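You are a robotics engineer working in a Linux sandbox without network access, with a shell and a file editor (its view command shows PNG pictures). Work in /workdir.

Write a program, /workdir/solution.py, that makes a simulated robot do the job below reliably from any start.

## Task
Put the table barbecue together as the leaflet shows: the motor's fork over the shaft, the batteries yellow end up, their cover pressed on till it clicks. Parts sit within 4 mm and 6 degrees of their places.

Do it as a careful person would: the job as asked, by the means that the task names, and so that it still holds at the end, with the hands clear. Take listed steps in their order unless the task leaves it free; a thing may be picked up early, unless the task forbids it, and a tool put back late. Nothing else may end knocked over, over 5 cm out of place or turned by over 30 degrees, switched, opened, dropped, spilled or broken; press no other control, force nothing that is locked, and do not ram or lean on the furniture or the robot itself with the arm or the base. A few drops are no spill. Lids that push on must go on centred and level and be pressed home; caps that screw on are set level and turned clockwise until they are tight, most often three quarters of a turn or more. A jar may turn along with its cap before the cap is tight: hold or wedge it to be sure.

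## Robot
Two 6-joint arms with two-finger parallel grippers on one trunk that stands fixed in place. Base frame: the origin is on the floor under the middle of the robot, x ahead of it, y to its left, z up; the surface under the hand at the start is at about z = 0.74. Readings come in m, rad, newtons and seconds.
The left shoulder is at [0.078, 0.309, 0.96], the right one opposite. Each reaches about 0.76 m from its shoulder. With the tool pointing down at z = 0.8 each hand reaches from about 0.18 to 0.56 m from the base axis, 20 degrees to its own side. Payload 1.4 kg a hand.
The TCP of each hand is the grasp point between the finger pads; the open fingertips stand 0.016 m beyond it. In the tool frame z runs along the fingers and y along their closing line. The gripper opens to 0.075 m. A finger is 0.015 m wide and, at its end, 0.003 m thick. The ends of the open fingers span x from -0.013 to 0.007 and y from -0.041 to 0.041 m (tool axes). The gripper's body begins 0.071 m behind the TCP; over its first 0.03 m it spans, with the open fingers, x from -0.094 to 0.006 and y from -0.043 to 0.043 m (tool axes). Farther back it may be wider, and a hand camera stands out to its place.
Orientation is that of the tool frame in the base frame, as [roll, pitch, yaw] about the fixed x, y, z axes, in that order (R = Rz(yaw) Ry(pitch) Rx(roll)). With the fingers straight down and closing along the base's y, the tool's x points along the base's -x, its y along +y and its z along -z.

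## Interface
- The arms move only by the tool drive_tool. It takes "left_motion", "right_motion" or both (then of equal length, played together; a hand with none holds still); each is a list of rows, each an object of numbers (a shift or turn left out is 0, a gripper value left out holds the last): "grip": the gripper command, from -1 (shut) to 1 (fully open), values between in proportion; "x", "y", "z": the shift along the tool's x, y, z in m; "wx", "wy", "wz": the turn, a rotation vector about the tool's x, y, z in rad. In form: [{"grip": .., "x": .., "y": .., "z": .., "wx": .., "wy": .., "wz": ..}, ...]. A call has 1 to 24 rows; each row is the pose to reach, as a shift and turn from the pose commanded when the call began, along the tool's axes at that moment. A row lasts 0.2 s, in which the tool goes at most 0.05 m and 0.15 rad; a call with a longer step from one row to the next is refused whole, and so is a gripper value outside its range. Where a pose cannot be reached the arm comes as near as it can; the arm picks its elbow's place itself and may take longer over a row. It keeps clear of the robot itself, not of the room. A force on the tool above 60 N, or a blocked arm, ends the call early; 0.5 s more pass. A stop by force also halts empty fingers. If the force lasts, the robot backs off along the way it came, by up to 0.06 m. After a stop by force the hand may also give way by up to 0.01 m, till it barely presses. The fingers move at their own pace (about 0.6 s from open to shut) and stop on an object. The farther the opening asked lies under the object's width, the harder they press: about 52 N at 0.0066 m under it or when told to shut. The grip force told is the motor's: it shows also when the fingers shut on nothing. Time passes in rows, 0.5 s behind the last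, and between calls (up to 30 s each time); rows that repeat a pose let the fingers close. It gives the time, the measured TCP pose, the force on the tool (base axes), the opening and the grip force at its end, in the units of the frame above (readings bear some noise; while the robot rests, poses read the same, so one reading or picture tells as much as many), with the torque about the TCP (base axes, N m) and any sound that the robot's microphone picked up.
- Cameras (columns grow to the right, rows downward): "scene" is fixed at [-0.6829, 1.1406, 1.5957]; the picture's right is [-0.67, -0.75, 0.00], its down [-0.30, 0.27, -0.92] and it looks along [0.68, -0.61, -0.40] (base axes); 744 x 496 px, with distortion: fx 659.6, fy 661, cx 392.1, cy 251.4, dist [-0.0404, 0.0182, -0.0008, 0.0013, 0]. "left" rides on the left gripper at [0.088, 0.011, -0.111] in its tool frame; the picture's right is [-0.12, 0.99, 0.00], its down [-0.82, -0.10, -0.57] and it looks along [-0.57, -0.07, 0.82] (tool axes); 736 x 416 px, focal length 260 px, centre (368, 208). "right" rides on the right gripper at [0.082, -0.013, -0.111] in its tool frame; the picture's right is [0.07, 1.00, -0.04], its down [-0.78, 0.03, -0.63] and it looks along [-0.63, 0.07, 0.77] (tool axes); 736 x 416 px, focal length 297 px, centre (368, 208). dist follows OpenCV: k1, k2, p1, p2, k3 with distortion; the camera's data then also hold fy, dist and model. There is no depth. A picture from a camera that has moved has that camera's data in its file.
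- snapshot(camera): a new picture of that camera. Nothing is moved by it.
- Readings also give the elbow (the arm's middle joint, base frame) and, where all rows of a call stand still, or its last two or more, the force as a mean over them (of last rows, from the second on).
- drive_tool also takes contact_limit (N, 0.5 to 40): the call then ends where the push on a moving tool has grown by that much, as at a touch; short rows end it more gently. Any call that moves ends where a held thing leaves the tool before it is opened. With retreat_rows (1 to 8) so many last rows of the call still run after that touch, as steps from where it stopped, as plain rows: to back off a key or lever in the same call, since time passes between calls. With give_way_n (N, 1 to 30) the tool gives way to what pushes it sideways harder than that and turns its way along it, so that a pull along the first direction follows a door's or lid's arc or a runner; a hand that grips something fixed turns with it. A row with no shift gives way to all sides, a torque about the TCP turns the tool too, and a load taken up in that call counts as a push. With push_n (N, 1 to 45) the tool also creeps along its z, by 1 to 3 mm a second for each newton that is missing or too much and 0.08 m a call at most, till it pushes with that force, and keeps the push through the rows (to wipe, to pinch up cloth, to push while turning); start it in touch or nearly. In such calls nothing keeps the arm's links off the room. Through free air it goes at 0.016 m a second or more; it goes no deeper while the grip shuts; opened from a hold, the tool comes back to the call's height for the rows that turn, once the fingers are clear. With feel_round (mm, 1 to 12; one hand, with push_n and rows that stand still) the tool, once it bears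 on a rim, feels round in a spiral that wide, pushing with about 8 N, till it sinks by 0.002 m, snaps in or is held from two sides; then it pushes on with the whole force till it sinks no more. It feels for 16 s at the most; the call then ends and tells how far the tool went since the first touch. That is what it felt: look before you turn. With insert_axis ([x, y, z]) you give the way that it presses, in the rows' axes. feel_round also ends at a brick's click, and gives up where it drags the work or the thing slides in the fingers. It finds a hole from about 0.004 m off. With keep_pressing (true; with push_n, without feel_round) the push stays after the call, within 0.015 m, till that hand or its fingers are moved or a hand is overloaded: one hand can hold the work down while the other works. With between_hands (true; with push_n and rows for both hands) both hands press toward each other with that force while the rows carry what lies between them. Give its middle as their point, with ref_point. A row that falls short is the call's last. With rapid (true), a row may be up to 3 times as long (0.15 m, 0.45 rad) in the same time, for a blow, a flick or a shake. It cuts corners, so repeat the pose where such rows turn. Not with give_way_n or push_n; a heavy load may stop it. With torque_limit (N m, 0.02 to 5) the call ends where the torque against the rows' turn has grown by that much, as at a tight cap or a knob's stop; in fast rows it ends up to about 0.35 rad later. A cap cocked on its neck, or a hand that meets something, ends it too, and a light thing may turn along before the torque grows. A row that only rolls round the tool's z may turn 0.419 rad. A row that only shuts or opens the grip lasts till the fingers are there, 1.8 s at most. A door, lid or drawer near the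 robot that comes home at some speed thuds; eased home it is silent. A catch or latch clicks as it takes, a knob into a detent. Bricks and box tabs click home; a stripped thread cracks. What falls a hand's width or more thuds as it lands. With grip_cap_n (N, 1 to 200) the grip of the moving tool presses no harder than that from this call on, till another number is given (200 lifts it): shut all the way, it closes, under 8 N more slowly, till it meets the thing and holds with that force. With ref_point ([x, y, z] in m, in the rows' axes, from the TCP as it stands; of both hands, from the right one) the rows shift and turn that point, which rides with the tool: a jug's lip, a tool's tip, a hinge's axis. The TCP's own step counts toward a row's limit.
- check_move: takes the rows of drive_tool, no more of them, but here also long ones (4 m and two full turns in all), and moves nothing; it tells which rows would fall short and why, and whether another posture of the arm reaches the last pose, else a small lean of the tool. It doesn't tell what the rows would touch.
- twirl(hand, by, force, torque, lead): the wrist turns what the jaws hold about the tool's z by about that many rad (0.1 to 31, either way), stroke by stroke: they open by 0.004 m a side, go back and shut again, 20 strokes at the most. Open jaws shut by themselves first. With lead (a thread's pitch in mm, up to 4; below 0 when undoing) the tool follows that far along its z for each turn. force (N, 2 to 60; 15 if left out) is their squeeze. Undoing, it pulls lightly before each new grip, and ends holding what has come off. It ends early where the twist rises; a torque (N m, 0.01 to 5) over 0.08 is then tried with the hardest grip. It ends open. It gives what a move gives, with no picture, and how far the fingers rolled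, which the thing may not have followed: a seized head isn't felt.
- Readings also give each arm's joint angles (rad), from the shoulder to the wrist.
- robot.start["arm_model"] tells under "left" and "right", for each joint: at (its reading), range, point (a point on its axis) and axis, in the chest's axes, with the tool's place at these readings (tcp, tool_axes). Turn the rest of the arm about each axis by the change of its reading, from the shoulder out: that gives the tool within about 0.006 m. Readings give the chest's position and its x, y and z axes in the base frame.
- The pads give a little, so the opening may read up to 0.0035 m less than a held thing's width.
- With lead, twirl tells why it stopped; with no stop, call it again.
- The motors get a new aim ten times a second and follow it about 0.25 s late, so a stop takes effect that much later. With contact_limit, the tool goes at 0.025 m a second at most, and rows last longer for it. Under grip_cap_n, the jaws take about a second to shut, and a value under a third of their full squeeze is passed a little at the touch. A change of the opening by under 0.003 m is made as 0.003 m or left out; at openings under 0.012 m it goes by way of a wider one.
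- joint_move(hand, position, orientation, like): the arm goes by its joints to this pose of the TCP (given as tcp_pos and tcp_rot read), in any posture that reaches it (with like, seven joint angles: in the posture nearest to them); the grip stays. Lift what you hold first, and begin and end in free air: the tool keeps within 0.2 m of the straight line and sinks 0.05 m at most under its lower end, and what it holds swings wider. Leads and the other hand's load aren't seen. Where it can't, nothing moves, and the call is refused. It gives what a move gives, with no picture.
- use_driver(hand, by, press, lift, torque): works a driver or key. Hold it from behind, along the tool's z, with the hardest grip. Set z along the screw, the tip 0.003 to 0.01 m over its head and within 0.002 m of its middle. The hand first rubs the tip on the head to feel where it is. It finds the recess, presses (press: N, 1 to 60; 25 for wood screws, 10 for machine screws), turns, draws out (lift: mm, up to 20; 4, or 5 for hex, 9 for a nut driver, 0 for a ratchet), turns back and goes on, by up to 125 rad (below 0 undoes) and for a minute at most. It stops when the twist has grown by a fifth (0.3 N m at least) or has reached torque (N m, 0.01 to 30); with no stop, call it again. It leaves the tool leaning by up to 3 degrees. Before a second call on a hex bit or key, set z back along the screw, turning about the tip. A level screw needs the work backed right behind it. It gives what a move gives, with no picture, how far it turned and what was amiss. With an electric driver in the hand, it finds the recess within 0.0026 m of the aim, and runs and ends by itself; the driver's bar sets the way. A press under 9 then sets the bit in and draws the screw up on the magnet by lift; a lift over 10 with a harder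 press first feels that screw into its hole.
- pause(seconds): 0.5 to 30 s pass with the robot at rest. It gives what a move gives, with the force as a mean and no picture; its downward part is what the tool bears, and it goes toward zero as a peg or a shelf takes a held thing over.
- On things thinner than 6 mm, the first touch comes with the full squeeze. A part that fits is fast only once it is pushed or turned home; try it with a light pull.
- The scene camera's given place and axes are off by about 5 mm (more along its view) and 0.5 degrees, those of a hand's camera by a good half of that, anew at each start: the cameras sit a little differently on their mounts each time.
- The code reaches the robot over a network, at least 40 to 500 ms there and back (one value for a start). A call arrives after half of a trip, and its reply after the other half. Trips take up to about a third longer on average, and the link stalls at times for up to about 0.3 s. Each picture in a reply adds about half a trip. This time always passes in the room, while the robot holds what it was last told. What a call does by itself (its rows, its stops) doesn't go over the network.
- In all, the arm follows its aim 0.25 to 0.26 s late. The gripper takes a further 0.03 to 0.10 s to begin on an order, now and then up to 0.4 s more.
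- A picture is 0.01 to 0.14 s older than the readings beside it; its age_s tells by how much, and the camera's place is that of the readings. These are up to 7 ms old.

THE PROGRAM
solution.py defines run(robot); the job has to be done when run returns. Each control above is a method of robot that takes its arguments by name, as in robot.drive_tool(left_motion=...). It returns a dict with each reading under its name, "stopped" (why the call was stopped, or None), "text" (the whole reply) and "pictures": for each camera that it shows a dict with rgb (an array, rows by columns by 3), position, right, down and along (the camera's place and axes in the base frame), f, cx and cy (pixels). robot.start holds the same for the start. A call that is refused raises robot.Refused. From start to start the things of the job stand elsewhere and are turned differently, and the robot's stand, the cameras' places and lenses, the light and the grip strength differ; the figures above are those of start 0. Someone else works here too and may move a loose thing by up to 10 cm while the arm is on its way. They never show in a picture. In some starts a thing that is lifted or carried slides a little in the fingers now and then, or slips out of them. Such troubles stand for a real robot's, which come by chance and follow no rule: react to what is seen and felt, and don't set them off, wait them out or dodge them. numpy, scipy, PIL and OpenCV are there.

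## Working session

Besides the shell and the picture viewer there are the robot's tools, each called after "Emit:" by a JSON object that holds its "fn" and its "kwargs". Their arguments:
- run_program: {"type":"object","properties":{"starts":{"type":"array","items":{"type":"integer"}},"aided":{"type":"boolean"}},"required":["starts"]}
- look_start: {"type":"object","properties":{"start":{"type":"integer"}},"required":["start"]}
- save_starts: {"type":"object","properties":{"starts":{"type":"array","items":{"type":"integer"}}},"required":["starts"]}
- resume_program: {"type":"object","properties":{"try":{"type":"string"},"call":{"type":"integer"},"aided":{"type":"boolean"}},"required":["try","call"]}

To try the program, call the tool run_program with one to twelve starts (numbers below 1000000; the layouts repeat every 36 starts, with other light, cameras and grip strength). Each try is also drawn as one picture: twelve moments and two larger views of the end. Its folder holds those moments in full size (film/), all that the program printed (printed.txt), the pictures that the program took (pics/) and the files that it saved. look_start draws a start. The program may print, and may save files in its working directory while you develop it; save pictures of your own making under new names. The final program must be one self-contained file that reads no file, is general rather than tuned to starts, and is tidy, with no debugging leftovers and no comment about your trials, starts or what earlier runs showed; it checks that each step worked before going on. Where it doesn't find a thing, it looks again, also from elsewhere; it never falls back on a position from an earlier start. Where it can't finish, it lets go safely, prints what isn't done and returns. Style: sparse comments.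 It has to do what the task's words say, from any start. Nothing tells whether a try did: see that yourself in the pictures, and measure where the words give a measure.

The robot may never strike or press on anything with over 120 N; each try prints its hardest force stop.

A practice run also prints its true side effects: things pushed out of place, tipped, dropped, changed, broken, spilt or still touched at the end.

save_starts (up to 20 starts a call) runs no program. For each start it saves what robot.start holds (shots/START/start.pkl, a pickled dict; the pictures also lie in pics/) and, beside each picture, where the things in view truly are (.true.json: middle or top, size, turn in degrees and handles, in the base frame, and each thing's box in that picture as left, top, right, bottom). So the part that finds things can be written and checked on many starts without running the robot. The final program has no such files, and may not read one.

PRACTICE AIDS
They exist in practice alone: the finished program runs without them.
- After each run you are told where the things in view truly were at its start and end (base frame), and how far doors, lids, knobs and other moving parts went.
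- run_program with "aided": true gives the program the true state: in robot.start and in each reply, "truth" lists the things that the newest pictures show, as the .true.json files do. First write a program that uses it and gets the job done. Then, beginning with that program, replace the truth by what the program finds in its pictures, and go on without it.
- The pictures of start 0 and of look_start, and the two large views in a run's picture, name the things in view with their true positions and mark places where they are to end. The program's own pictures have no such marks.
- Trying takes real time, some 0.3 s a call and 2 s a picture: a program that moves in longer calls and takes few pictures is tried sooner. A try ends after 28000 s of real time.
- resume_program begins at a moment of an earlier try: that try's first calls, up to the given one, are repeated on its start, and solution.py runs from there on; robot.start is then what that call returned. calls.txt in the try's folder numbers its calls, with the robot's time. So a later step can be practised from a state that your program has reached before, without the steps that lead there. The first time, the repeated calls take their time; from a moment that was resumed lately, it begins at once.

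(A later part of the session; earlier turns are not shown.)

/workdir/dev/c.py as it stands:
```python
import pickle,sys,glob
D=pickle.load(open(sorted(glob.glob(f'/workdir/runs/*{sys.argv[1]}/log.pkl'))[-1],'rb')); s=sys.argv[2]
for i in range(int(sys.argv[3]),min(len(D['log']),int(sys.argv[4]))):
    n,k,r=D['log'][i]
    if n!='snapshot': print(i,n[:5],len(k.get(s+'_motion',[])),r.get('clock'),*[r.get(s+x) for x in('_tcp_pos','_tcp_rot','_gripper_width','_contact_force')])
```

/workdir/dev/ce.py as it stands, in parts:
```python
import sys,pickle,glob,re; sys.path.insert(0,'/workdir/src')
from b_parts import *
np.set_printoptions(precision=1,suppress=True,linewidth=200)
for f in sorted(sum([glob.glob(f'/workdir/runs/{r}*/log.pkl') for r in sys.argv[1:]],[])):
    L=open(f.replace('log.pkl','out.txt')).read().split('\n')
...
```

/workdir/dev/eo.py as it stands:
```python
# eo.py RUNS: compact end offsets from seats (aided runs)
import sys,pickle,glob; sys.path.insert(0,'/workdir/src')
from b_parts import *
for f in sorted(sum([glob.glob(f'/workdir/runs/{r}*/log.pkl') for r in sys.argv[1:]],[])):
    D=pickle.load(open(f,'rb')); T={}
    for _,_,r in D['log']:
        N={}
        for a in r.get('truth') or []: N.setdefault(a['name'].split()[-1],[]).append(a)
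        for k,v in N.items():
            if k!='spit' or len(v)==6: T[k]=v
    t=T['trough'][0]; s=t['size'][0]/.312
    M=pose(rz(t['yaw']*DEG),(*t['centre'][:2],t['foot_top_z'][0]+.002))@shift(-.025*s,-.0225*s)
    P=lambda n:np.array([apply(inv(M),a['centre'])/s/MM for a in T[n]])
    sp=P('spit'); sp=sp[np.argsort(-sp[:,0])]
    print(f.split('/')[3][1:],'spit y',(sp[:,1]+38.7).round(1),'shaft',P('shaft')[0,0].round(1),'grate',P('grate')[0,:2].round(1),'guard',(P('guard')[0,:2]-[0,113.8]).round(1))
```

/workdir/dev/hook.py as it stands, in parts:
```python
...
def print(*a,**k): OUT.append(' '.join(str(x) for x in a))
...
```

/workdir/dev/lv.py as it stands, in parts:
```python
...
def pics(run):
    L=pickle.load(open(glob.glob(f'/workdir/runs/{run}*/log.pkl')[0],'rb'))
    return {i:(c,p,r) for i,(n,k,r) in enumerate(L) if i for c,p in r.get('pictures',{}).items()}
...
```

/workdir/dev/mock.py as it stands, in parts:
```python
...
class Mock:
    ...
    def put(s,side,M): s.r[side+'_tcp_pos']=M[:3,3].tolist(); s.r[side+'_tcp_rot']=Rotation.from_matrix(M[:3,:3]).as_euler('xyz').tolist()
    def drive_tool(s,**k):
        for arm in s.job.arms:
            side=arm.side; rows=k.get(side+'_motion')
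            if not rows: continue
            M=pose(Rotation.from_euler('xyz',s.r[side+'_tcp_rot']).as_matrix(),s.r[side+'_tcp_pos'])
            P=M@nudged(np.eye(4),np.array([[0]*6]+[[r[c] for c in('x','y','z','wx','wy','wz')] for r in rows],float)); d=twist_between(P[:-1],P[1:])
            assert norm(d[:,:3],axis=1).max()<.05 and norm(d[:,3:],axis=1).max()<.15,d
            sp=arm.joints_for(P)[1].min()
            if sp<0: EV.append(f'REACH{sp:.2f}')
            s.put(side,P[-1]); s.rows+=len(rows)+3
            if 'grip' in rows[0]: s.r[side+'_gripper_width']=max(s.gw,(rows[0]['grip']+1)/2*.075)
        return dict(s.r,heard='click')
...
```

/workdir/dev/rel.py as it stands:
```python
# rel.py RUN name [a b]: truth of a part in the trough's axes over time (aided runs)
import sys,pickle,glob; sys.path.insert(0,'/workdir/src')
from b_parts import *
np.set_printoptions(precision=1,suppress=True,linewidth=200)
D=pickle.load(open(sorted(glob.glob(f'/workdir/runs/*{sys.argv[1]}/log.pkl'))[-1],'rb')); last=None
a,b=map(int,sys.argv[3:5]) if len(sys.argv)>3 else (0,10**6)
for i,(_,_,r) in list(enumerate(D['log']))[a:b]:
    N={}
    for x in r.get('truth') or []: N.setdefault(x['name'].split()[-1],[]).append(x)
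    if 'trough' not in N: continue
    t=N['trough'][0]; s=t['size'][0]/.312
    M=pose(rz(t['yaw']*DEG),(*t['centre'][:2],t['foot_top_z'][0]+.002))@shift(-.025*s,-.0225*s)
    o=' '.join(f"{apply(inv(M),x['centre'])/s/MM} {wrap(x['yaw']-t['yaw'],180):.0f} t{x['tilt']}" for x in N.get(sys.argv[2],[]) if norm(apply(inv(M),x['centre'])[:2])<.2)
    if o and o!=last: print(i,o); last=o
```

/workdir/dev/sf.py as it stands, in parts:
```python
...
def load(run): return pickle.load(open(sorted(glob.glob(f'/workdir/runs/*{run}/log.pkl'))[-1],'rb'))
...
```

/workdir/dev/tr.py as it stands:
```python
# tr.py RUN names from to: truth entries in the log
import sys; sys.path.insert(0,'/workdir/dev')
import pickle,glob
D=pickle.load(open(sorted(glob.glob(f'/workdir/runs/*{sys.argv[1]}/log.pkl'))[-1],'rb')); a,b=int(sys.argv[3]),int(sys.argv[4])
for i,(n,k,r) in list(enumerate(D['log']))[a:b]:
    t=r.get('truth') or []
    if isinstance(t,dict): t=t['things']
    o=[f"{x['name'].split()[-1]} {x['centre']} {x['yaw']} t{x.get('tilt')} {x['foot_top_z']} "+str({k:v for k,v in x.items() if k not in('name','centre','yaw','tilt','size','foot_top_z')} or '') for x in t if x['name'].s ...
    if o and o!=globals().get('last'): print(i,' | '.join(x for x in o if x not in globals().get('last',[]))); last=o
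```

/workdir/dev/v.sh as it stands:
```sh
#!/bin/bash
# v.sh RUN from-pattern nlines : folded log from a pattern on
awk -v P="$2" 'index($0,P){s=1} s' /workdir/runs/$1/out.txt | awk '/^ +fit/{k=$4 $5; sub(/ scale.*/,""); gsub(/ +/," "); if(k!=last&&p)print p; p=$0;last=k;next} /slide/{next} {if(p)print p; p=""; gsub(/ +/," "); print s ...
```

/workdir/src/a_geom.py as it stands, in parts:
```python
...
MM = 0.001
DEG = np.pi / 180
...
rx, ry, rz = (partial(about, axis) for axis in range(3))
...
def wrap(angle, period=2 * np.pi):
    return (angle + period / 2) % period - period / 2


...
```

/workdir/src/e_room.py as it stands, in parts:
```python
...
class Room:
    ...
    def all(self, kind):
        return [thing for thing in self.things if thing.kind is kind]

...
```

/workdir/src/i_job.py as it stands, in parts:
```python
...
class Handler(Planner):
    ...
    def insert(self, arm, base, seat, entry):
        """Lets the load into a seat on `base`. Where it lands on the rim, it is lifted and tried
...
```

```bash
cd /workdir && python dev/eo.py 032; python dev/ce.py 032; python dev/rel.py 032_start150 shaft 205 700 | tail -22; python dev/rel.py 032_start150 motor 230 290 | tail -16; X='^ fit.*trough' dev/v.sh 032_start150 "NOTE motor:r39" 44
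```

```text
32_start144 spit y [ 1.4  1.8  1.3 -0.2 -0.7 -2.6] shaft 2.3 grate [1.2 0.1] guard [-1.2 -0.7]
32_start145 spit y [2.9 2.3 1.2 1.4 2.4 1.2] shaft -1.4 grate [0.9 1. ] guard [-0.1 -0. ]
32_start146 spit y [2.6 2.9 1.8 1.5 2.  1.7] shaft -3.3 grate [-0.1 -0.3] guard [ 0.4 -0.5]
32_start147 spit y [-0.9  0.4  1.8  2.1  0.5  2.8] shaft 0.4 grate [-2.  -0.2] guard [ 1.  -0.1]
32_start148 spit y [ 1.   1.6  1.4  2.   1.7 -0.7] shaft -2.0 grate [0.3 0.1] guard [ 0.2 -0.1]
32_start149 spit y [2.  0.9 2.1 2.  2.4 4.3] shaft 0.3 grate [ 0.5 -0.8] guard [ 0.2 -1.3]
32_start150 spit y [-0.1 -0.6 -3.7 -1.7  0.2 -1. ] shaft -1.9 grate [ 0.4 -1. ] guard [-1.4 -0.6]
32_start152 spit y [2.6 2.9 1.2 2.4 1.7 2.1] shaft -1.4 grate [0.4 0. ] guard [0.1 0.2]
32_start144 r17@40 hd -90.0 err [1.5 0.7 0.3] fin [-0.2 -0.9] x 1 [ 0.3 -0.5 0.5 -0.
32_start145 r6@40 hd 90.0 err [-0.2 -0.   0. ] fin [-0.1  0.1] x 0 [-0.2 -0.4 0.8 0.1
32_start146 r17@40 hd -90.0 err [-0.3  0.2  0. ] fin [0.  0.5] x 0 [ 0.5 0.8 1.3 0.1 
32_start147 r15@20 hd -90.0 err [ 0.3 -0.2  1. ] fin [-0.3 -0.3] x 10 [ 1.3 -0.4 5. -0.4
32_start147 r13@0 hd -90.0 err [-0.3  2.2 -1. ] fin [-0.3 -0.3] x 3 [ 0. -0.5 1.7 0.1 
32_start148 r19@52 hd -90.0 err [-0.6  1.7  0. ] fin [-0.3 -0.3] x 0 [0.2 0.9 0.8 0.1 0
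32_start149 r5@30 hd 90.0 err [-0.8 -0.5  0. ] fin [ 0.5 -0.5] x 6 [ 0.2 -0.8 1.1 -0.
32_start150 r14@10 hd -90.0 err [0.4 0.1 0.2] fin [-0.3 -0.2] x 0 [-0.2 -0.6 -0.4 0.
32_start152 r15@20 hd -90.0 err [0.7 2.5 0. ] fin [-0.1  0.6] x 0 [ 0.1 -2.2 1.1 -0.
231 [  4.   92.8 138.3] 0 t15
233 [  0.8  96.6 134.4] 0 t15
235 [ -1.1  97.  127.5] 0 t15
236 [ -0.1  96.8 121.7] 0 t15
237 [ -1.1  97.  118.7] 0 t15
238 [ -1.1  97.  114.8] 0 t15
239 [ -1.3  96.  110.9] 0 t15
242 [ -1.3  96.  110.9] 0 t9
257 [ -1.3  96.  110.9] -1 t11
259 [ -0.7  98.9 123.6] -2 t17
260 [ -0.4  99.9 124.6] -2 t19
261 [ -1.2 101.  117.7] -3 t27
529 [ -1.2 101.  117.7] -3 t26
532 [ -1.2 101.  117.7] -3 t27
557 [ -1.2 101.  117.7] -3 t28
559 [ -1.2 101.  117.7] -3 t27
583 [ -1.  102.  117.7] -3 t26
585 [ -1.  102.  117.7] -3 t27
592 [ -1.9 102.2 117.7] -3 t26
594 [ -1.9 102.2 117.7] -3 t27
257 [145.5  95.4 146.2] 0 t2
259 [146.1  93.2 145.2] 0 t4
260 [145.8  92.3 145.2] 0 t4
261 [152.   92.9 170.7] 0 t3
272 [154.7 104.3 135.4] 0 t4
274 [153.8  96.5 128.5] 0 t1
276 [153.6  95.5 125.6] 0 t0
277 [155.5  95.1 119.7] 0 t0
278 [155.5  95.1 114.8] 0 t0
279 [155.5  95.1 110.9] 0 t0
280 [155.5  95.1 107.9] 0 t0
281 [155.5  95.1 105. ] 0 t0
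283 [154.6  95.3 105. ] 0 t0
NOTE motor:r39@40 247
 fit 1452 pic 248 motor 0.70/674 d [-0.1 -0.1 -0.1 -0.3 -0. -0. ]
 twins motor [352.76 300.5 ]
 fit 1456 pic 251 motor 0.66/810 d [ 0. -0. -0.2 -0.3 -0.1 0. ]
 twins motor [391.12 334.37]
 width 0.0352 miss [ 0.34 -0.91 0.7 0.02 -0.04 -0.05]
 offset [ 1.87 0.66 0.42 -0.15 0.35 0.16]
 fit 1457 pic 254 motor 0.63/824 d [ 3.4 -0.5 0.6 1.2 -1.3 -0.9]
STATE 255
 fit 1483 pic 258 motor 0.69/751 d [ 0.6 -0.4 0.6 -0.7 -0.6 0.3]
 over [-0. -0.] [-5.2 -4.82 33.26 -1.44 1.39 -0.17] miss [ 2.78 3.89 8.86 1.75 -1.07 -0.1 ] [ -5.2 -12.4 31.8]
NOTE [the trough is not where it should be #261] 261
STATE 260
 find trough [454.83 44.4 734.85] [0.71 0.56 0.7 0.55 0.52 0.4 0.36 0.29] [0.56]
NOTE found[ 3 -4 0 0 0 0] 271
STATE 270
 fit 1516 pic 273 motor 0.64/814 d [ 1.2 -2.7 0.4 -2.5 -1.1 0.3]
 over [-0. -0.] [-0.29 -0.15 24.74 0.58 0.15 -0.07] miss [-0.01 0.9 0.12 -0.49 -0.25 -0.13] [1. 0.5 0. ]
 fit 1542 pic 275 motor 0.64/807 d [ 0.6 -0.8 -0.1 -0.6 -0.6 0.2]
 over [-0. -0.] [-1.05 -1.2 20.72 0.03 -0.03 0.07] miss [ 0.8 1.5 0.95 -0.03 0.03 0.06] [-0.8 -1.3 -1.3]
 over [-0. -0.] [ 1.25 -0.6 15.57 0.04 -0.19 -0. ] miss [-1.17 0.43 -0.24 -0.07 0.19 -0. ] [ 1.4 0.3 -0.5]
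 down 11 [-0.41 0.48 -0.44 -0. -0.05 -0.01] [0.5 0.1 0.7]
 down 7 [-0.7 0.89 -0.34 -0.02 0.03 0.07] [-0.1 -0.5 0.5]
 down 3 [-0.58 0.7 0.16 -0.02 0.03 -0.04] [0.1 0. 0.3]
 down 0 [-1.07 1.6 -0.17 0.09 0.06 0.08] [2.7 0.1 2.5]
 fit 1568 pic 282 motor 0.65/680 d [ 0.3 -0.2 0.1 0.1 -0.3 0.2]
 lowered [ 0.8 -1.2 -0.2 -0. 0.1 0.1]
 fit 1576 pic 287 motor 0.79/653 d [ 0.2 0.1 -0.1 0.4 -0.2 0.6]
 end motor [True] [ 0.4 -0.6 -0.1 -0.2 0.1 0.5]
STATE 287
 fit 1586 pic 290 grate 0.40/1685 d [ 0.3 1.2 -1.8 0.5 -0.6 -0.1]
 fit 1588 pic 292 grate 0.61/2013 d [-1.1 0.8 1.6 -0.1 -0.4 0.3]
 fit 1593 pic 290 grate 0.40/1806 d [-0.2 -0.7 -0.9 0.1 0.4 -0.4]
 fit 1598 pic 292 grate 0.61/2012 d [-0. -0.1 -0.1 0. -0.1 0.1]
 fit 1599 pic 290 grate 0.39/1666 d [-0.6 0.7 -0.5 0.2 -0.2 -0.1]
 fit 1600 pic 292 grate 0.60/2011 d [-0.4 0.1 1.6 -0.1 -0.2 0.3]
 end grate [True, True] [ 1.3 -0.6 0.2 0. 0.2 0.1]
 fit 1606 pic 290 spit rest 0.67/832 d [-0.7 -0.1 -1.1 0. -0.4 0.2]
 fit 1608 pic 292 spit rest 0.66/1033 d [ 0.1 0.2 0.2 -2.1 -0.6 0.2]
 fit 1613 pic 290 spit rest 0.66/960 d [-1. -0.5 -0.9 1.2 0. -0.1]
 fit 1618 pic 292 spit rest 0.66/1031 d [ 0. -0. -0. -0. 0. -0.]
 fit 1619 pic 290 spit rest 0.66/902 d [-1. 0. -0.8 -0. -0.2 0.1]
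 fit 1620 pic 292 spit rest 0.63/1036 d [ 0.7 0.4 0.1 -0.4 -0. 0.2]
 end spit rest [True, True] [-0.3 -0.6 -0.2 0.4 0.2 0.2]
```

```bash
cd /workdir && python dev/c.py 032_start150 right 253 262 | cut -c1-200; python dev/tr.py 032_start150 motor,trough 253 262 | cut -c1-200;  sed -n '/def load_of/,$p' src/e_room.py
```

```text
253 drive 2 479.9 [0.6586, -0.2622, 0.8121] [3.007, 0.777, 2.325] 0.0352 [3.6, 1.1, 3.5]
255 drive 4 481.9 [0.6562, -0.2614, 0.8258] [3.019, 0.769, 2.335] 0.0352 [-4.0, -0.4, -1.1]
256 drive 24 487.6 [0.4809, -0.1561, 0.9954] [-3.128, 0.368, -2.55] 0.0352 [7.4, 1.3, 2.3]
257 drive 19 492.1 [0.3314, -0.0785, 0.9177] [-3.002, 0.737, -1.283] 0.0349 [-0.8, -4.2, 16.0]
259 drive 6 495.2 [0.3255, -0.0762, 0.9089] [-3.009, 0.744, -1.288] 0.0346 [-5.2, -12.4, 31.8]
261 drive 5 497.7 [0.3258, -0.0773, 0.9442] [-3.019, 0.738, -1.293] 0.0346 [-0.3, 1.3, -1.9]
253 trough [0.445, 0.019, 0.814] -167.0 t0 [0.729, 0.9]  | motor [0.651, -0.268, 0.765] 51.0 t3 [0.73, 0.799] 
255 motor [0.648, -0.268, 0.778] 51.0 t2 [0.743, 0.812] 
256 motor [0.476, -0.174, 0.956] 125.0 t24 [0.911, 1.001] 
257 motor [0.342, -0.081, 0.88] -167.0 t2 [0.846, 0.915] 
259 motor [0.341, -0.079, 0.879] -167.0 t4 [0.844, 0.914] 
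260 motor [0.341, -0.078, 0.879] -167.0 t4 [0.844, 0.914] 
261 motor [0.335, -0.08, 0.905] -167.0 t3 [0.87, 0.94] 
    def load_of(self, arm):
        return arm.held and apply(arm.held.local, arm.held.kind.shape.probes * self.scale)

    def gap_between_arms(self, arm, angles):
        def balls(one, at):
            centres, radii, tool = one.balls(at, one.width)
            big = (radii > 0.008) | (np.arange(len(radii)) % 6 == 0)
            load = np.zeros((0, 3)) if one.held is None else self.load_of(one)[::4]
            return (np.concatenate([centres[..., big, :], apply(tool, load)], -2),
                    np.r_[radii[big], np.full(len(load), 0.01)])

        other = self.other(arm)
        (a, ra), (b, rb) = balls(arm, angles), balls(other, other.angles)
        return (norm(a[..., None, :] - b, axis=-1) - ra[:, None] - rb).min((-1, -2))

    def detours(self, arm, goal):
        """Paths of joint angles to a pose: the straight one, then up, over and down, ever wider."""
        ends = np.array([arm.command, arm.reading_for(goal)])
        slopes = np.multiply.outer([UP, (0.4, 0, 1)], np.arange(0, 0.4, 0.0125)).mT
        legs = arm.joints_for(pose(position=slopes) @ ends[:, None, None])[0]
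        legs[:, :, 1:] = legs[:, :, 1:].clip(*INNER_LIMITS)
        level = np.rint((ends[:, 2, 3].max() - ends[:, 2, 3]) / 0.0125).astype(int)
        shapes = [((0, 0), (0, 0), 0)] + [(slant, level + rise, 0) for slant in ((0, 0), (1, 0))
                                          for rise in range(0, 16, 3)]
        chance = np.random.default_rng(0)
        for width in np.linspace(0.1, 0.6, 150):
            bulge = width * (chance.normal(size=6) - [0, 0.5, 0.8, 0, 0, 0])
            shapes.append((chance.integers(0, 3, 2) // 2, chance.integers(0, level + 10), bulge))
        for slant, (up, down), bulge in shapes:
            first, last = legs[0, slant[0], :up + 1], legs[1, slant[1], :down + 1][::-1]
            count = int((np.abs(first[-1] - last[0]) + 3 * np.abs(bulge)).max() / 0.04) + 2
            share = np.linspace(0, 1, count)[1:-1, None]
            over = first[-1] + share * (last[0] - first[-1]) + np.sin(np.pi * share) * bulge
            path = np.r_[first, over.clip(*INNER_LIMITS), last]
            outward = ((arm.links(path)[0][:, 3] - arm.foot) * rz(path[:, 0])[..., 0]).sum(1)
            if outward.min() > min(0.09, *outward[[0, -1]]) - 0.01:
                yield path

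    def route(self, arm, goal):
        """The first path that keeps clear of everything and the load about level, or else the one
        that does so best."""
        plans = []
        for path in self.detours(arm, goal):
            gaps = np.minimum(self.clearance(arm, path, arm.width, self.load_of(arm)),
                              self.gap_between_arms(arm, path) - 0.02)
            gone = np.r_[0, np.cumsum(norm(np.diff(path, axis=0), axis=1))]
            wanted = np.minimum(np.minimum(gaps[0] + 0.02 * gone, 0.02),
                                gaps[-1] + 0.02 * (gone[-1] - gone)) - 0.002
            share = ((gaps + 0.003) / (wanted.clip(0) + 0.003))[gaps < wanted].min(initial=1)
            ups = arm.links(path)[2][:, 2, :3]
            tilts = np.arccos((ups @ ups[0]).clip(-1, 1)) * bool(arm.held)
            swing = max(0, tilts.max() - tilts[-1] - 0.45)
            if share > 0.45:
                plans.append((0.5 * swing + 0.01 * gone[-1] - min(share, 0.85), path))
            if share > 0.85 and not swing:
                break
        if plans and min(p[0] for p in plans) > -0.72: self.tight(arm, *min(plans, key=lambda plan: plan[0]))  # dev
        return min(plans, key=lambda plan: plan[0])[1] if plans else None

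    def travel(self, arm, goal, opening=None):
        path = self.route(arm, goal)
        if path is None:
            raise Trouble(f"the {arm.side} arm finds no free way")
        arm.follow(path, pace=0.6 if arm.held else 0.85)
        if not arm.in_step or norm(arm.miss[:3]) > (0.012 if arm.held else 0.005):
            arm.fall_in_step()
        if opening is not None and abs(opening - arm.width) > 0.004:
            arm.jaws(opening)

    def leanings(self, arm, tools):
        """The poses, leant ever more from or toward the shoulder."""
        leans = np.array([0, 0.05, -0.05, 0.1, -0.1, 0.2, -0.2, 0.35])
        axis = np.cross(tools[..., :3, 3] - arm.foot, UP)
        return nudged(tools, np.multiply.outer(leans, np.concatenate([0 * axis, unit(axis)], -1)))

    def within_reach(self, arm, tool):
        tools = self.leanings(arm, tool)
        return tools[np.argmax(arm.solve(tools)[1].clip(None, 0.01))]

    def stand_off(self, arm, tool, distance, opening):
        """A pose about that far behind the given one, in reach and with room for the jaws."""
        if distance < 0.01:
            return shift(z=distance) @ tool
        back, up = combinations(distance * np.array([1, 0.7, 0.4]), distance * np.arange(5) / 3)
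        tools = self.leanings(arm, shift(z=up) @ tool @ shift(z=-back)).reshape(-1, 4, 4)
        angles, spare = arm.solve(tools)
        cost = (norm(twist_between(tools[0], tools) * np.repeat([1, 0.15], 3), axis=1)
                + 20 * (distance / 6 - self.clearance(arm, angles, opening)).clip(0)
                + 20 * (0.03 - spare).clip(0))
        return tools[cost.argmin()]

    def hover(self, arm, tool):
        """Stands the open hand off from a pose, so that its camera sees what is there."""
        self.travel(arm, self.stand_off(arm, tool, 0.06, 0.065), 0.065)

    def park(self, arm):
        angles = np.array([np.sign(arm.foot[1]) * 0.7, 0.1, -0.1, -0.2, 0, 0])
        if np.abs(arm.angles - angles).max() > 0.25:
            self.travel(arm, arm.links(angles)[2])

    def visit(self, arm, target, heading, elevation, distance):
        """Brings a hand's camera to look at a point, as nearly as it can from the given side."""
        radial = np.arctan2(*(target - arm.foot)[1::-1])
        yaw, pitch, far = combinations(radial + np.arange(-2.1, 2.2, 0.3), np.arange(-0.3, 1.3, 0.2),
                                       (1, 1.25, 1.5, 2, 2.6, 3.4))
        axes = rz(yaw) @ ry(-pitch) @ DOWN
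        sight = arm.mount[:3, :3] @ rx(0.25)[:, 2]
        tools = pose(axes, target - axes @ arm.mount[:3, 3] - distance * far[:, None] * (axes @ sight))
        cost = norm(axes @ sight - rz(heading) @ ry(elevation)[:, 0], axis=1) + 0.6 * far
        angles, spare = arm.solve(tools)
        order = [k for k in np.argsort(cost) if spare[k] > 0.06][:60]
        free = (self.clearance(arm, angles[order], WIDEST, self.load_of(arm)) > 0.024) \
            & (self.gap_between_arms(arm, angles[order]) > 0.045)
        if not free.any():
            raise Trouble(f"the {arm.side} camera has no place to look from")
        self.travel(arm, tools[order][free][0], None if arm.held else WIDEST)
        return self.look(arm)
```

```bash
cd /workdir && cat > dev/ca.py <<'E'
# ca.py RUNS: true offsets at each landing of the cover
import sys,pickle,glob,re; sys.path.insert(0,'/workdir/src')
from b_parts import *
for f in sorted(sum([glob.glob(f'/workdir/runs/{r}*/log.pkl') for r in sys.argv[1:]],[])):
    D=pickle.load(open(f,'rb')); R=[]
    for n,k,r in D['log']:
        N={x['name'].split()[-1]:x for x in r.get('truth') or []}
        if 'push_n' in k: break
        if n!='drive_tool' or not all(k in N for k in('motor','cover','trough')): continue
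        m,c=N['motor'],N['cover']; s=N['trough']['size'][0]/.312
        R.append(np.r_[rz(-m['yaw']*DEG)@(np.subtract(c['centre'],m['centre']))/MM-np.array([5.3,0,41])*s,wrap(c['yaw']-m['yaw'],180),c['tilt']])
    out=[]; cur=[]
    for x in R+[np.full(5,99)]:
        if x[2]<12.5 and norm(x[:2])<9: cur.append(x)
        elif cur:
            cur=np.array(cur); top=cur[cur[:,2]>5.3]
            if len(top): t=top.mean(0); out.append(f"({t[0]:.1f} {t[1]:.1f} w{t[3]:.1f} t{t[4]:.0f} z{cur[:,2].min():.0f})")
            cur=[]
    if out: print(f.split('/')[3][1:],f'{s:.2f}',*out)
E
python dev/ca.py 028 029 032; X='^ fit|down|over' dev/v.sh 032_start147 "NOTE cover:r15" 30 | grep -v "NOTE x" | head -8;  X='^ fit|NOTE' dev/v.sh 032_start149 "NOTE cover:r5" 36 | tail -26
```

```text
28_start21 0.99 (0.2 -1.8 w0.0 t1 z7) (0.4 0.7 w0.0 t0 z1)
28_start23 1.00 (-0.2 -0.4 w0.0 t0 z1)
28_start28 1.04 (-0.7 -1.4 w0.0 t0 z6) (-1.8 -1.3 w0.0 t0 z6) (-0.5 0.9 w0.0 t0 z0)
28_start31 0.96 (-2.0 0.1 w1.0 t1 z6) (-2.0 0.0 w0.8 t1 z6) (-1.9 -0.6 w0.0 t1 z6) (-2.5 2.0 w0.0 t1 z7) (-0.3 -0.9 w0.0 t1 z0)
28_start32 1.00 (-0.5 -1.4 w0.0 t1 z4) (-0.5 -1.4 w0.0 t0 z1)
29_start20 0.97 (-0.4 -0.7 w1.0 t2 z1)
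29_start24 1.04 (0.1 -1.3 w0.7 t1 z7) (0.2 -2.0 w0.7 t0 z7) (0.6 -1.8 w0.8 t0 z7) (0.9 -1.2 w1.0 t1 z1)
29_start27 0.98 (0.9 -1.1 w-1.0 t0 z5) (0.5 -2.0 w-1.0 t0 z5) (0.8 -2.0 w0.0 t1 z7) (0.2 -0.2 w0.0 t0 z1)
29_start29 0.97 (1.0 -0.3 w0.0 t1 z6) (1.1 0.4 w0.0 t0 z6) (1.3 -1.7 w0.0 t1 z6) (-0.2 -0.7 w0.0 t1 z6) (-0.1 -0.3 w0.0 t1 z5) (2.2 -1.5 w0.2 t4 z5) (0.1 0.2 w0.0 t1 z1)
29_start30 0.98 (0.2 -2.7 w-1.0 t1 z1)
29_start34 1.00 (0.7 0.7 w0.5 t1 z6) (0.7 0.4 w0.0 t1 z1)
29_start35 0.98 (-0.1 0.3 w0.0 t0 z1)
29_start7 1.03 (0.5 -0.7 w0.0 t0 z1)
32_start144 0.98 (1.5 0.7 w0.0 t0 z6) (0.5 1.0 w0.0 t0 z1)
32_start145 0.96 (-0.1 0.1 w0.0 t1 z1)
32_start146 1.01 (0.0 0.5 w0.0 t1 z1)
32_start147 1.00 (0.7 0.6 w1.0 t0 z6) (0.7 0.6 w1.0 t0 z6) (-0.9 1.7 w0.7 t0 z6) (0.9 2.6 w1.0 t0 z5) (-1.0 -0.0 w0.3 t0 z6) (-0.1 2.6 w1.0 t1 z5) (-0.1 2.6 w-0.5 t0 z3) (-1.1 2.7 w0.0 t1 z6) (0.9 3.2 w0.3 t1 z6) (-2.1 2.5 w0.0 t1 z6) (1.5 1.9 w0.7 t1 z5) (-1.1 2.4 w-1.0 t0 z6) (-1.1 2.3 w-1.0 t0 z6) (-0.8 1.9 w-1.0 t1 z6) (-0.3 0.1 w-1.0 t0 z1)
32_start148 1.00 (-0.2 1.6 w0.0 t0 z1)
32_start149 0.98 (-1.0 -0.4 w0.0 t1 z7) (-1.4 -0.3 w0.0 t1 z7) (-0.1 1.7 w0.0 t1 z7) (0.4 1.2 w-0.3 t1 z6) (-0.1 1.7 w-0.7 t1 z6) (-0.6 0.8 w-0.7 t1 z6) (0.8 -0.2 w-1.0 t1 z1)
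32_start150 1.02 (-0.3 -0.2 w1.0 t1 z1)
32_start152 0.98 (1.1 2.5 w0.0 t0 z1)
NOTE cover:r15@20 292
 fit 1525 pic 293 battery cover 0.86/380 d [ 0.6 -1.1 -1.2 0. -0.2 -0.2]
 fit 1527 pic 296 battery cover 0.88/432 d [ 0.5 0.8 -0.5 0. -0.3 0. ]
 width 0.041 miss [ 0.12 1.21 -0.41 0.01 0.02 -0.07]
 offset [ 0.48 -0.26 -0.72 -0.14 0.15 -0.07]
 fit 1528 pic 299 battery cover 0.84/381 d [ 0.8 0.1 -0.3 0.1 -0.5 0.1]
STATE 300
 fit 1530 pic 303 trough 0.57/4378 d [-1.5 1.6 -0.6 0.1 -0.1 0.4]
 over [-0. -0.] [ 0.65 -0.3 39.55 -0.03 -0.16 -0.17] miss [-0.62 -0.25 0.13 -0.1 0.15 -0.17] [1.3 0.1 0.5]
 fit 1713 pic 340 trough 0.67/3493 d [-0.2 0. -0.3 -0.1 -0.1 0. ]
 fit 1715 pic 340 motor 0.81/435 d [-0.1 -0.1 -0.1 -0.2 -0.1 0. ]
 fit 1739 pic 340 battery cover 0.82/338 d [-0.1 0. 0. -0. 0.1 0. ]
 over [-0. -0.] [ 1.23 -0.43 34.15 0.12 -0.17 -0.08] miss [-1.13 -0.58 -0.28 -0.21 0.03 -0.09] [3.2 2.6 2. ]
 over [-0. -0.] [-0.03 -0.54 32.24 0.13 -0.03 0. ] miss [-0.43 0.41 1.82 -0.11 -0.08 -0. ] [ 0.4 -1.1 1.7]
 down 25 [-0.19 0.24 0.62 -0.11 -0.08 -0.12] [1.8 1.7 1. ]
 down 21 [-0.29 0.02 0.62 -0.05 -0.16 -0.11] [2.3 1.8 0.3]
 down 17 [ 0.42 0.8 1.13 -0.05 -0.16 -0.06] [2. 1.6 1.1]
 down 13 [ 0.03 0.38 0.73 -0.12 -0.1 -0.11] [-0.6 -0.8 0. ]
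 down 9 [ 0.64 0.86 1.03 -0.05 -0.17 -0.05] [ 0.5 -0.1 0.1]
 down 5 [ 0.45 0.54 0.43 -0.13 -0.11 -0.11] [-0.8 -0.8 2.3]
 down 1 [ 0.35 0.33 4.03 -0.14 -0.26 0.18] [2.4 1.6 9.6]
NOTE x 350
 over [-0. 0.8] [-1.68 1.22 14.37 0.19 0.03 -0.08] miss [ 1.35 1.04 0.36 -0.1 -0.16 -0.08] [-0.4 0. 1. ]
 over [-0. 0.8] [-0.72 1.5 10.88 0.19 0.03 -0.08] miss [ 0.95 0.13 0.85 -0.1 -0.16 -0.08] [0.6 0. 1.2]
 down 5 [ 0.03 0.43 1.25 -0.14 -0.13 0.01] [-0.6 0.6 0.7]
 down 0 [-0.26 -0.39 5.05 -0.23 -0.37 0.35] [ 1. 1.4 12.1]
NOTE x 355
 fit 1741 pic 356 trough 0.64/3491 d [ 2.3 -1.9 -0. -0.2 -0.1 -0.3]
 fit 1743 pic 356 motor 0.77/309 d [ 0.4 -0.4 0. 0.3 0.5 0.2]
 fit 1767 pic 356 battery cover 0.79/339 d [-0.3 0.2 0.2 -0. 0.1 -0.1]
 over [0.4 0.4] [ 0.49 0.6 15.09 0.17 -0.12 0.29] miss [ 0.05 -0.12 1.06 -0.2 -0.05 0.3 ] [-0.7 0.4 0. ]
 over [0.4 0.4] [ 1.07 1.54 10.82 0.29 -0.08 0.15] miss [ 0.36 -1.14 0.76 -0.25 -0.17 0.15] [0.1 0.4 0.7]
 down 5 [ 0.07 -0.76 0.57 -0.25 -0.18 0.15] [0. 1.5 3.5]
 down 0 [-0.1 -1.2 4.58 -0.18 -0.26 0.32] [-1.9 -0.8 12. ]
```

```bash
cd /workdir && W=150 X='^ fit.*trough|down|twins|STATE' dev/v.sh 032_start148 "NOTE motor:l14" 62 | awk 'NR<16||NR>26'; python dev/tr.py 032_start148 motor 325 530 | awk '{t=$7; if(t!=p||NR<3)print; p=t}' | cut -c1-80 | tr -d '[],' | head -60 | paste - - 
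```

```text
NOTE motor:l14@10 334
 fit 1666 pic 338 motor 0.74/669 d [-0.1 -0.1 0.1 -0.3 0.3 -0.1]
 twins motor [357.33 327.27]
 fit 1670 pic 341 motor 0.72/739 d [-0.1 -0. 0. -0.2 0.2 -0.1]
 twins motor [383.3 346.66]
 width 0.0627 miss [ 0.71 0.96 0.23 -0.16 -0.04 -0.16]
 offset [-0.71 -0.11 0.51 0.09 0.13 -0.18]
 fit 1671 pic 344 motor 0.87/530 d [-0.7 -0.7 -0. -0.4 0.4 0. ]
STATE 345
 fit 1673 pic 348 trough 0.57/2058 d [ 2.4 1.6 0.6 0.1 -0.2 -0. ]
 fit 1686 pic 348 motor 0.34/610 d [-3.4 -0.2 -3.7 -0.3 3.4 0. ]
NOTE swivel28 349
 fit 1698 pic 348 motor 0.71/575 d [-0.3 0. -6.5 -0.2 12.4 0.2]
 over [-0. -0.] [ 5.51 0.11 21.52 -0.21 -1.86 -0.03] miss [-3.84 -0.75 -2.26 0.11 1.87 -0.05] [-0.8 1.6 -0.6]
 fit 1700 pic 350 trough 0.59/416 d [ 1.5 0.5 1.2 0. -0.3 0.3]
 fit 1726 pic 361 trough 0.18/23 d [-0.1 -0.2 -0. 0. 0. 0. ]
 fit 1750 pic 361 motor 0.94/343 d [0. 0. 0. 0. 0. 0.]
 over [-0. 0.4] [-2. -0.2 19.81 0.15 0.49 -0.2 ] miss [ 1.46 0.95 0.14 -0.13 -0.5 -0.18] [-0.5 1.1 -1.3]
 over [-0. 0.4] [-0.17 1.1 15.52 0.09 -0.19 0.09] miss [ 0.4 -0.64 0.15 -0.1 0.19 0.09] [-0.3 2.5 -1.7]
 down 10 [-0.13 -0.19 0.85 -0.17 0.19 0.06] [-0.7 0.8 -0.3]
 down 6 [ 0.3 -0.18 3.65 -0.09 -0.21 0.09] [-2. 1.7 2.6]
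NOTE x 366
 over [-0. -0.4] [-1.51 -0.29 18.91 0.09 -0.02 0.27] miss [ 1.52 -0.04 -0.55 -0.1 0.01 0.27] [-0.1 3.1 -2. ]
 over [-0. -0.4] [-0.09 0.43 17. 0.24 -0.02 0.09] miss [ 0.16 -0.63 1.56 -0.24 0.01 0.09] [-0.3 -0.1 -0.6]
 down 10 [-0.07 -0.38 1.26 -0.31 0.01 0.12] [0.7 0.1 0.4]
 down 6 [-0.94 -0.07 3.46 -0.13 -0.22 0.05] [-2.2 -1.2 3. ]
NOTE x 371
 fit 1754 pic 372 trough 0.35/158 d [ 0.2 -0.1 0.4 0. -0. 0.1]
NOTE [the trough is not where it should be #373] 373
STATE 372
 find trough [390.56 -22.07 740.8 ] [0.66 0.54 0.65 0.53 0.5 0.4 0.38 0.32] [0.54]
NOTE found[2 0 0 0 0 1] 383
 fit 1755 pic 378 trough 0.56/3158 d [-0.7 0.9 -0.6 -0.2 0.1 0.3]
 fit 1756 pic 380 trough 0.53/3513 d [ 0. -0.5 -0.4 0. 0.3 -0.2]
 fit 1757 pic 382 trough 0.59/4176 d [ 0.4 -1.2 -0.5 -0. 0. -0.2]
STATE 382
NOTE [the left arm finds no free way #383] 383
STATE 382
NOTE back 383
 !! 384 drive_tool {'left hand out of reach, approached as far as the arm can': 'row 20 (row 20: joint 6 at its end (1 is at the shoulder); short by 0
NOTE [the left arm was stopped #385] 385
STATE 384
NOTE back 385
 !! 385 drive_tool {'left hand out of reach, approached as far as the arm can': 'row 4 (row 4: joint 6 at its end (1 is at the shoulder); short by 0.0
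NOTE [the left arm was stopped #386] 386
STATE 385
 fit 1781 pic 388 motor 0.61/393 d [-0.3 -9.3 -0.2 1.4 0.1 0. ]
 down 10 [ 0.5 1.11 0.07 0.26 -0.34 0.06] [1. 0.7 0.4]
 down 6 [ 0.24 1.51 0.56 0.32 -0.26 0.03] [-0.7 -1.4 0.1]
 down 2 [-0.72 -1.8 3.25 -0.98 -0.06 0.19] [-0.2 0.1 2.5]
 fit 1783 pic 396 motor 0.44/552 d [-1.5 12.4 -1.6 0.3 0.2 1. ]
325 motor 0.32 0.149 0.772 59.0 t0 0.739 0.805 	343 motor 0.32 0.148 0.772 59.0 t0 0.739 0.805 
346 motor 0.299 -0.059 0.953 144.0 t1 0.92 0.986 	349 motor 0.232 -0.125 0.864 -177.0 t37 0.825 0.904 
351 motor 0.236 -0.126 0.862 -177.0 t39 0.823 0.902 	353 motor 0.235 -0.125 0.856 -177.0 t40 0.817 0.896 
363 motor 0.237 -0.126 0.859 -177.0 t39 0.819 0.899 	365 motor 0.237 -0.126 0.854 -177.0 t40 0.815 0.894 
366 motor 0.238 -0.126 0.866 -177.0 t39 0.827 0.906 	370 motor 0.236 -0.125 0.854 -177.0 t40 0.814 0.893 
373 motor 0.234 -0.125 0.918 -177.0 t39 0.879 0.958 	374 motor 0.411 0.357 1.002 -151.0 t11 0.963 1.042 
375 motor 0.288 0.501 0.997 -140.0 t1 0.964 1.03 	383 motor 0.438 0.284 0.98 108.0 t18 0.941 1.019 
384 motor 0.315 0.15 0.798 73.0 t41 0.752 0.843 	385 motor 0.313 0.149 0.791 73.0 t42 0.745 0.837 
386 motor 0.321 0.146 0.79 90.0 t39 0.75 0.83 	391 motor 0.321 0.143 0.778 90.0 t40 0.738 0.817 
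392 motor 0.321 0.147 0.762 91.0 t90 0.739 0.784 	427 motor 0.27 0.124 0.865 -140.0 t54 0.815 0.916 
428 motor 0.295 0.109 0.786 -90.0 t1 0.753 0.819 	433 motor 0.296 0.107 0.772 -90.0 t0 0.739 0.805 
479 motor 0.297 0.107 0.772 -90.0 t1 0.739 0.805 	485 motor 0.321 0.134 0.779 -90.0 t0 0.746 0.812 
486 motor 0.321 0.134 0.775 -90.0 t1 0.742 0.808 	487 motor 0.322 0.133 0.772 -90.0 t0 0.739 0.805 
520 motor 0.244 -0.12 0.953 -174.0 t1 0.92 0.986 	523 motor 0.24 -0.125 0.87 -176.0 t0 0.837 0.903 
```

```bash
cd /workdir && python dev/tr.py 032_start148 motor 344 352 | cut -c1-100; python dev/c.py 032_start148 left 344 352 | cut -c1-120; python dev/c.py 032_start148 left 400 406 | cut -c1-120; python dev/c.py 032_start148 right 442 448 | cut -c1-120;  python dev/c.py 032_start148 right 459 465 | cut -c1-120; python dev/tr.py 032_start148 motor 442 448 | cut -c1-100;  W=150 X='^ fit.*trough|down|twins|STATE|over' dev/v.sh 032_start148 "NOTE motor:r14" 12;  python dev/tr.py 032_start148 grate 40 175 | awk '{t=$7; if(t!=p||NR<3)print $1,$5,$7; p=t}' | tr -d '[],' | tr '\n' ';'; grep "NOTE" runs/032_start148/out.txt | head -20 | cut -c6- | tr '\n' ';'
```

```text
344 motor [0.32, 0.148, 0.772] 59.0 t0 [0.739, 0.805] 
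345 motor [0.318, 0.146, 0.772] 59.0 t0 [0.739, 0.805] 
346 motor [0.299, -0.059, 0.953] 144.0 t1 [0.92, 0.986] 
347 motor [0.235, -0.124, 0.859] -177.0 t1 [0.826, 0.892] 
349 motor [0.232, -0.125, 0.864] -177.0 t37 [0.825, 0.904] 
351 motor [0.236, -0.126, 0.862] -177.0 t39 [0.823, 0.902] 
345 drive 4 627.1 [0.3239, 0.1509, 0.813] [3.138, 0.163, 0.99] 0.0627 [-0.1, -0.3, -0.1]
346 drive 24 632.6 [0.2941, -0.0551, 0.995] [3.14, 0.192, 2.478] 0.0624 [0.9, -1.5, 0.6]
347 drive 13 635.8 [0.2281, -0.1264, 0.9027] [3.137, 0.176, -3.126] 0.0624 [2.3, -4.7, -0.5]
349 drive 10 639.1 [0.2027, -0.129, 0.8961] [3.119, 0.841, -3.136] 0.0624 [-0.8, 1.6, -0.6]
351 drive 3 640.9 [0.2053, -0.1294, 0.8928] [3.119, 0.882, -3.133] 0.0624 [-0.2, 2.3, -1.8]
400 drive 0 760.6 [0.283, 0.4956, 1.0381] [3.11, 0.201, -2.486] 0.0653 [-0.5, -0.6, -1.2]
402 drive 0 767.5 [0.283, 0.4956, 1.0381] [3.11, 0.201, -2.486] 0.0653 [-1.3, -0.7, -1.9]
403 drive 21 772.4 [0.322, 0.1708, 0.8564] [3.128, 0.157, 1.555] 0.0653 [-0.6, 0.1, 1.0]
405 drive 6 774.5 [0.3231, 0.1712, 0.9497] [3.13, 0.155, 1.554] 0.0653 [0.1, -0.3, -1.1]
442 drive 2 851.4 [0.3038, 0.0841, 0.859] [3.102, 0.168, -1.538] 0.0653 [-0.2, -0.9, 1.3]
444 drive 2 852.9 [0.3041, 0.0837, 0.8589] [3.102, 0.168, -1.539] 0.0746 [0.4, 0.2, 0.8]
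445 drive 5 854.4 [0.3008, 0.089, 0.8266] [3.102, 0.169, -1.535] 0.0746 [1.4, 1.2, 0.1]
447 drive 6 856.4 [0.302, 0.0884, 0.9492] [3.102, 0.169, -1.534] 0.0746 [1.3, 3.0, -0.1]
459 drive 2 893.3 [0.3028, 0.086, 0.8575] [3.107, 0.173, -1.532] 0.0653 [1.0, 0.2, 0.9]
461 drive 2 894.7 [0.3031, 0.0862, 0.8574] [3.103, 0.168, -1.534] 0.0746 [-1.6, -2.8, -0.3]
462 drive 5 896.3 [0.3018, 0.089, 0.8265] [3.094, 0.17, -1.532] 0.0746 [-0.6, 0.0, 0.0]
464 drive 6 898.2 [0.3053, 0.0896, 0.9503] [3.094, 0.168, -1.532] 0.0746 [-3.3, -6.3, -2.0]
442 motor [0.297, 0.106, 0.772] -90.0 t0 [0.739, 0.805] 
NOTE motor:r14@10 439
 fit 1938 pic 443 motor 0.87/75 d [-0. 0. 0. -0. -0. 0.]
 twins motor [46.76 46.76]
 fit 1939 pic 446 motor 0.00/0 d [0. 0. 0. 0. 0. 0.]
NOTE [the motor is not where it should be #447] 447
STATE 446
 find motor [300.76 99.06 740.67] [1.02 0.76 1.02 0.76 1.01 0.76 0.53 0.41] [0.76 0.14]
 find motor [300.68 98.82 741.6 ] [0.98 0.78 0.94 0.75 0.92 0.73 0.88 0.72] [0.78 0.17]
NOTE found[1 1 0 0 0 0] 456
 fit 1940 pic 451 motor 0.83/420 d [ 0.3 0.2 0.3 0. -0.3 0.1]
 fit 1941 pic 453 motor 0.74/496 d [-0.3 -0.5 0.1 -0.2 -0.2 -0.1]
 fit 1942 pic 455 motor 0.79/484 d [ 0.1 -0.1 0.3 -0.3 -0. 0. ]
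40 0.767 t0;44 0.778 t2;45 0.784 t1;46 0.98 t20;47 0.876 t3;50 0.886 t1;53 0.879 t0;71 0.885 t23;74 0.878 t24;80 0.86 t25;81 0.887 t24;83 0.89 t1;84 0.88 t0;86 0.876 t1;87 0.886 t0;88 0.881 t1;90 0.877 t0;91 0.875 t1;94 0.883 t0;95 0.881 t1;98 0.869 t0;99 0.869 t1;110 0.88 t0;112 0.876 t1;113 0.887 t0;136 0.82 t2;139 0.824 t4;142 0.815 t0;grate:r9@56 36;slid12 50;slid2 52;swivel24 71;slid1 71;x 71;x 81;swivel24 83;x 87;x 92;x 100;x 107;x 113;c 133;swivel25 136;slid1 136;c 136;swivel8 139;slid2 139;c 139;
```

```bash
cd /workdir && cat > dev/mk.py <<'E'
# mk.py RUN pics...: pictures with the masked parts tinted
import sys,pickle,cv2,numpy as np
D=pickle.load(open(f'/workdir/runs/{sys.argv[1]}/log.pkl','rb')); I=[]
for k in map(int,sys.argv[2:]):
    p=list(D['log'][k][2]['pictures'].values())[0]; im=cv2.imdecode(p['rgb'],1)[...,::-1].copy()
    m=np.unpackbits(D['masks'][k])[:im.shape[0]*im.shape[1]].reshape(im.shape[:2]); im[m==0]=im[m==0]*.6+[100,0,0]; I.append(cv2.resize(im,(552,312),interpolation=cv2.INTER_AREA))
I+=[0*I[0]]*(len(I)%2)
cv2.imwrite('/workdir/view/a.png',np.vstack([np.hstack(I[k:k+2]) for k in range(0,len(I),2)]))
E
python dev/mk.py 032_start148 443 446 404 348; sed -n '/^class View/,/^def sweep/p' src/c_view.py | head -80
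```

```text
class View:
    """One picture with its edge points, and for each direction the nearest one to each pixel."""

    def __init__(self, picture, camera):
        rgb = np.ascontiguousarray(picture["rgb"])
        self.f = float(picture["f"])
        self.centre = np.array([picture["cx"], picture["cy"]]) - 0.5
        if picture.get("dist") is not None:
            ideal = np.array([[self.f, 0, self.centre[0]], [0, self.f, self.centre[1]], [0, 0, 1]])
            lens = ideal.copy()
            lens[1, 1] = picture.get("fy", self.f)
            maps = cv2.initUndistortRectifyMap(lens, np.asarray(picture["dist"], float), None,
                                               ideal, rgb.shape[1::-1], cv2.CV_32FC1)
            rgb = cv2.remap(rgb, *maps, cv2.INTER_CUBIC, borderMode=cv2.BORDER_REPLICATE)
        self.rgb, self.camera = rgb, camera
        self.height, self.width = rgb.shape[:2]
        self.clear = np.zeros(rgb.shape[:2], np.uint8)
        self.clear[3:-3, 3:-3] = 1
        self.nearest = self.hints = None

    def lab(self):
        return cv2.GaussianBlur(cv2.cvtColor(self.rgb / np.float32(255), cv2.COLOR_RGB2Lab), (0, 0), 0.6)

    def find_edges(self):
        lab = self.lab()
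        gx = cv2.Sobel(lab, cv2.CV_32F, 1, 0, scale=1 / 8)
        gy = cv2.Sobel(lab, cv2.CV_32F, 0, 1, scale=1 / 8)
        tensor = np.dstack([(gx * gx).sum(2), (gx * gy).sum(2), (gy * gy).sum(2)])
        xx, xy, yy = tensor.transpose(2, 0, 1)
        size = np.sqrt((xx + yy + np.hypot(xx - yy, 2 * xy)) / 2)
        xx, xy, yy = cv2.GaussianBlur(tensor, (0, 0), 1.0).transpose(2, 0, 1)
        floor = max(0.9, 1.7 * np.median(size))
        row, col = np.nonzero((size > floor) & (self.clear > 0))
        xx, xy, yy, here = xx[row, col], xy[row, col], yy[row, col], size[row, col]
        angle = np.arctan2(2 * xy, xx - yy) / 2
        across = np.c_[np.cos(angle), np.sin(angle)]
        pixel = np.c_[col, row]
        ahead, behind = between(size, pixel + across), between(size, pixel - across)
        straight = np.hypot(xx - yy, 2 * xy) / (xx + yy)
        peak = (here > ahead) & (here >= behind) & (straight > 0.45)
        offset = (ahead - behind)[peak] / (2 * (2 * here - ahead - behind)[peak])
        self.edge = np.r_[[[-1e4, -1e4]], pixel[peak] + offset[:, None] * across[peak]]
        self.strength = np.r_[0, here[peak] ** 2 / (here[peak] ** 2 + (1.4 * floor) ** 2)]
        row, col, angle = row[peak], col[peak], angle[peak]
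        self.nearest = np.zeros((BINS, self.height, self.width), np.min_scalar_type(len(self.edge)))
        for k in range(BINS):
            index = np.nonzero(np.abs(wrap(angle - k * np.pi / BINS, np.pi)) < 19 * DEG)[0]
            if len(index):
                empty = np.ones((self.height, self.width), np.uint8)
                empty[row[index], col[index]] = 0
                labels = cv2.distanceTransformWithLabels(empty, cv2.DIST_L2, 3,
                                                         labelType=cv2.DIST_LABEL_PIXEL)[1]
                self.nearest[k] = np.r_[0, index + 1][labels]

    def find_hints(self):
        """For each direction, at half size: how much nearer an edge is than is usual thereabouts."""
        if self.nearest is None:
            self.find_edges()
        pixels = np.dstack(np.meshgrid(np.arange(0, self.width, 2), np.arange(0, self.height, 2)))
        hints = []
        for found in self.nearest[:, ::2, ::2]:
            near = self.strength[found] * np.exp(-((self.edge[found] - pixels) ** 2).sum(2) / 18)
            hints.append(near - cv2.GaussianBlur(near, (0, 0), 8))
        self.hints = np.rint(np.multiply(hints, 100)).astype(np.int8)

    @property
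    def eye(self):
        return self.camera[:3, 3]

    def project(self, points):
        p = (points - self.eye) @ self.camera[:3, :3]
        return self.f * p[..., :2] / np.maximum(p[..., 2:], 1e-3) + self.centre, p[..., 2]

    def ray(self, pixels):
        p = (np.asarray(pixels, float) - self.centre) / self.f
        return np.insert(p, 2, 1, -1) @ self.camera[:3, :3].T

    def on_level(self, pixels, z):
        ray = self.ray(pixels)
        return self.eye + ray * (z - self.eye[2]) / np.minimum(ray[..., 2:], -1e-3)
```

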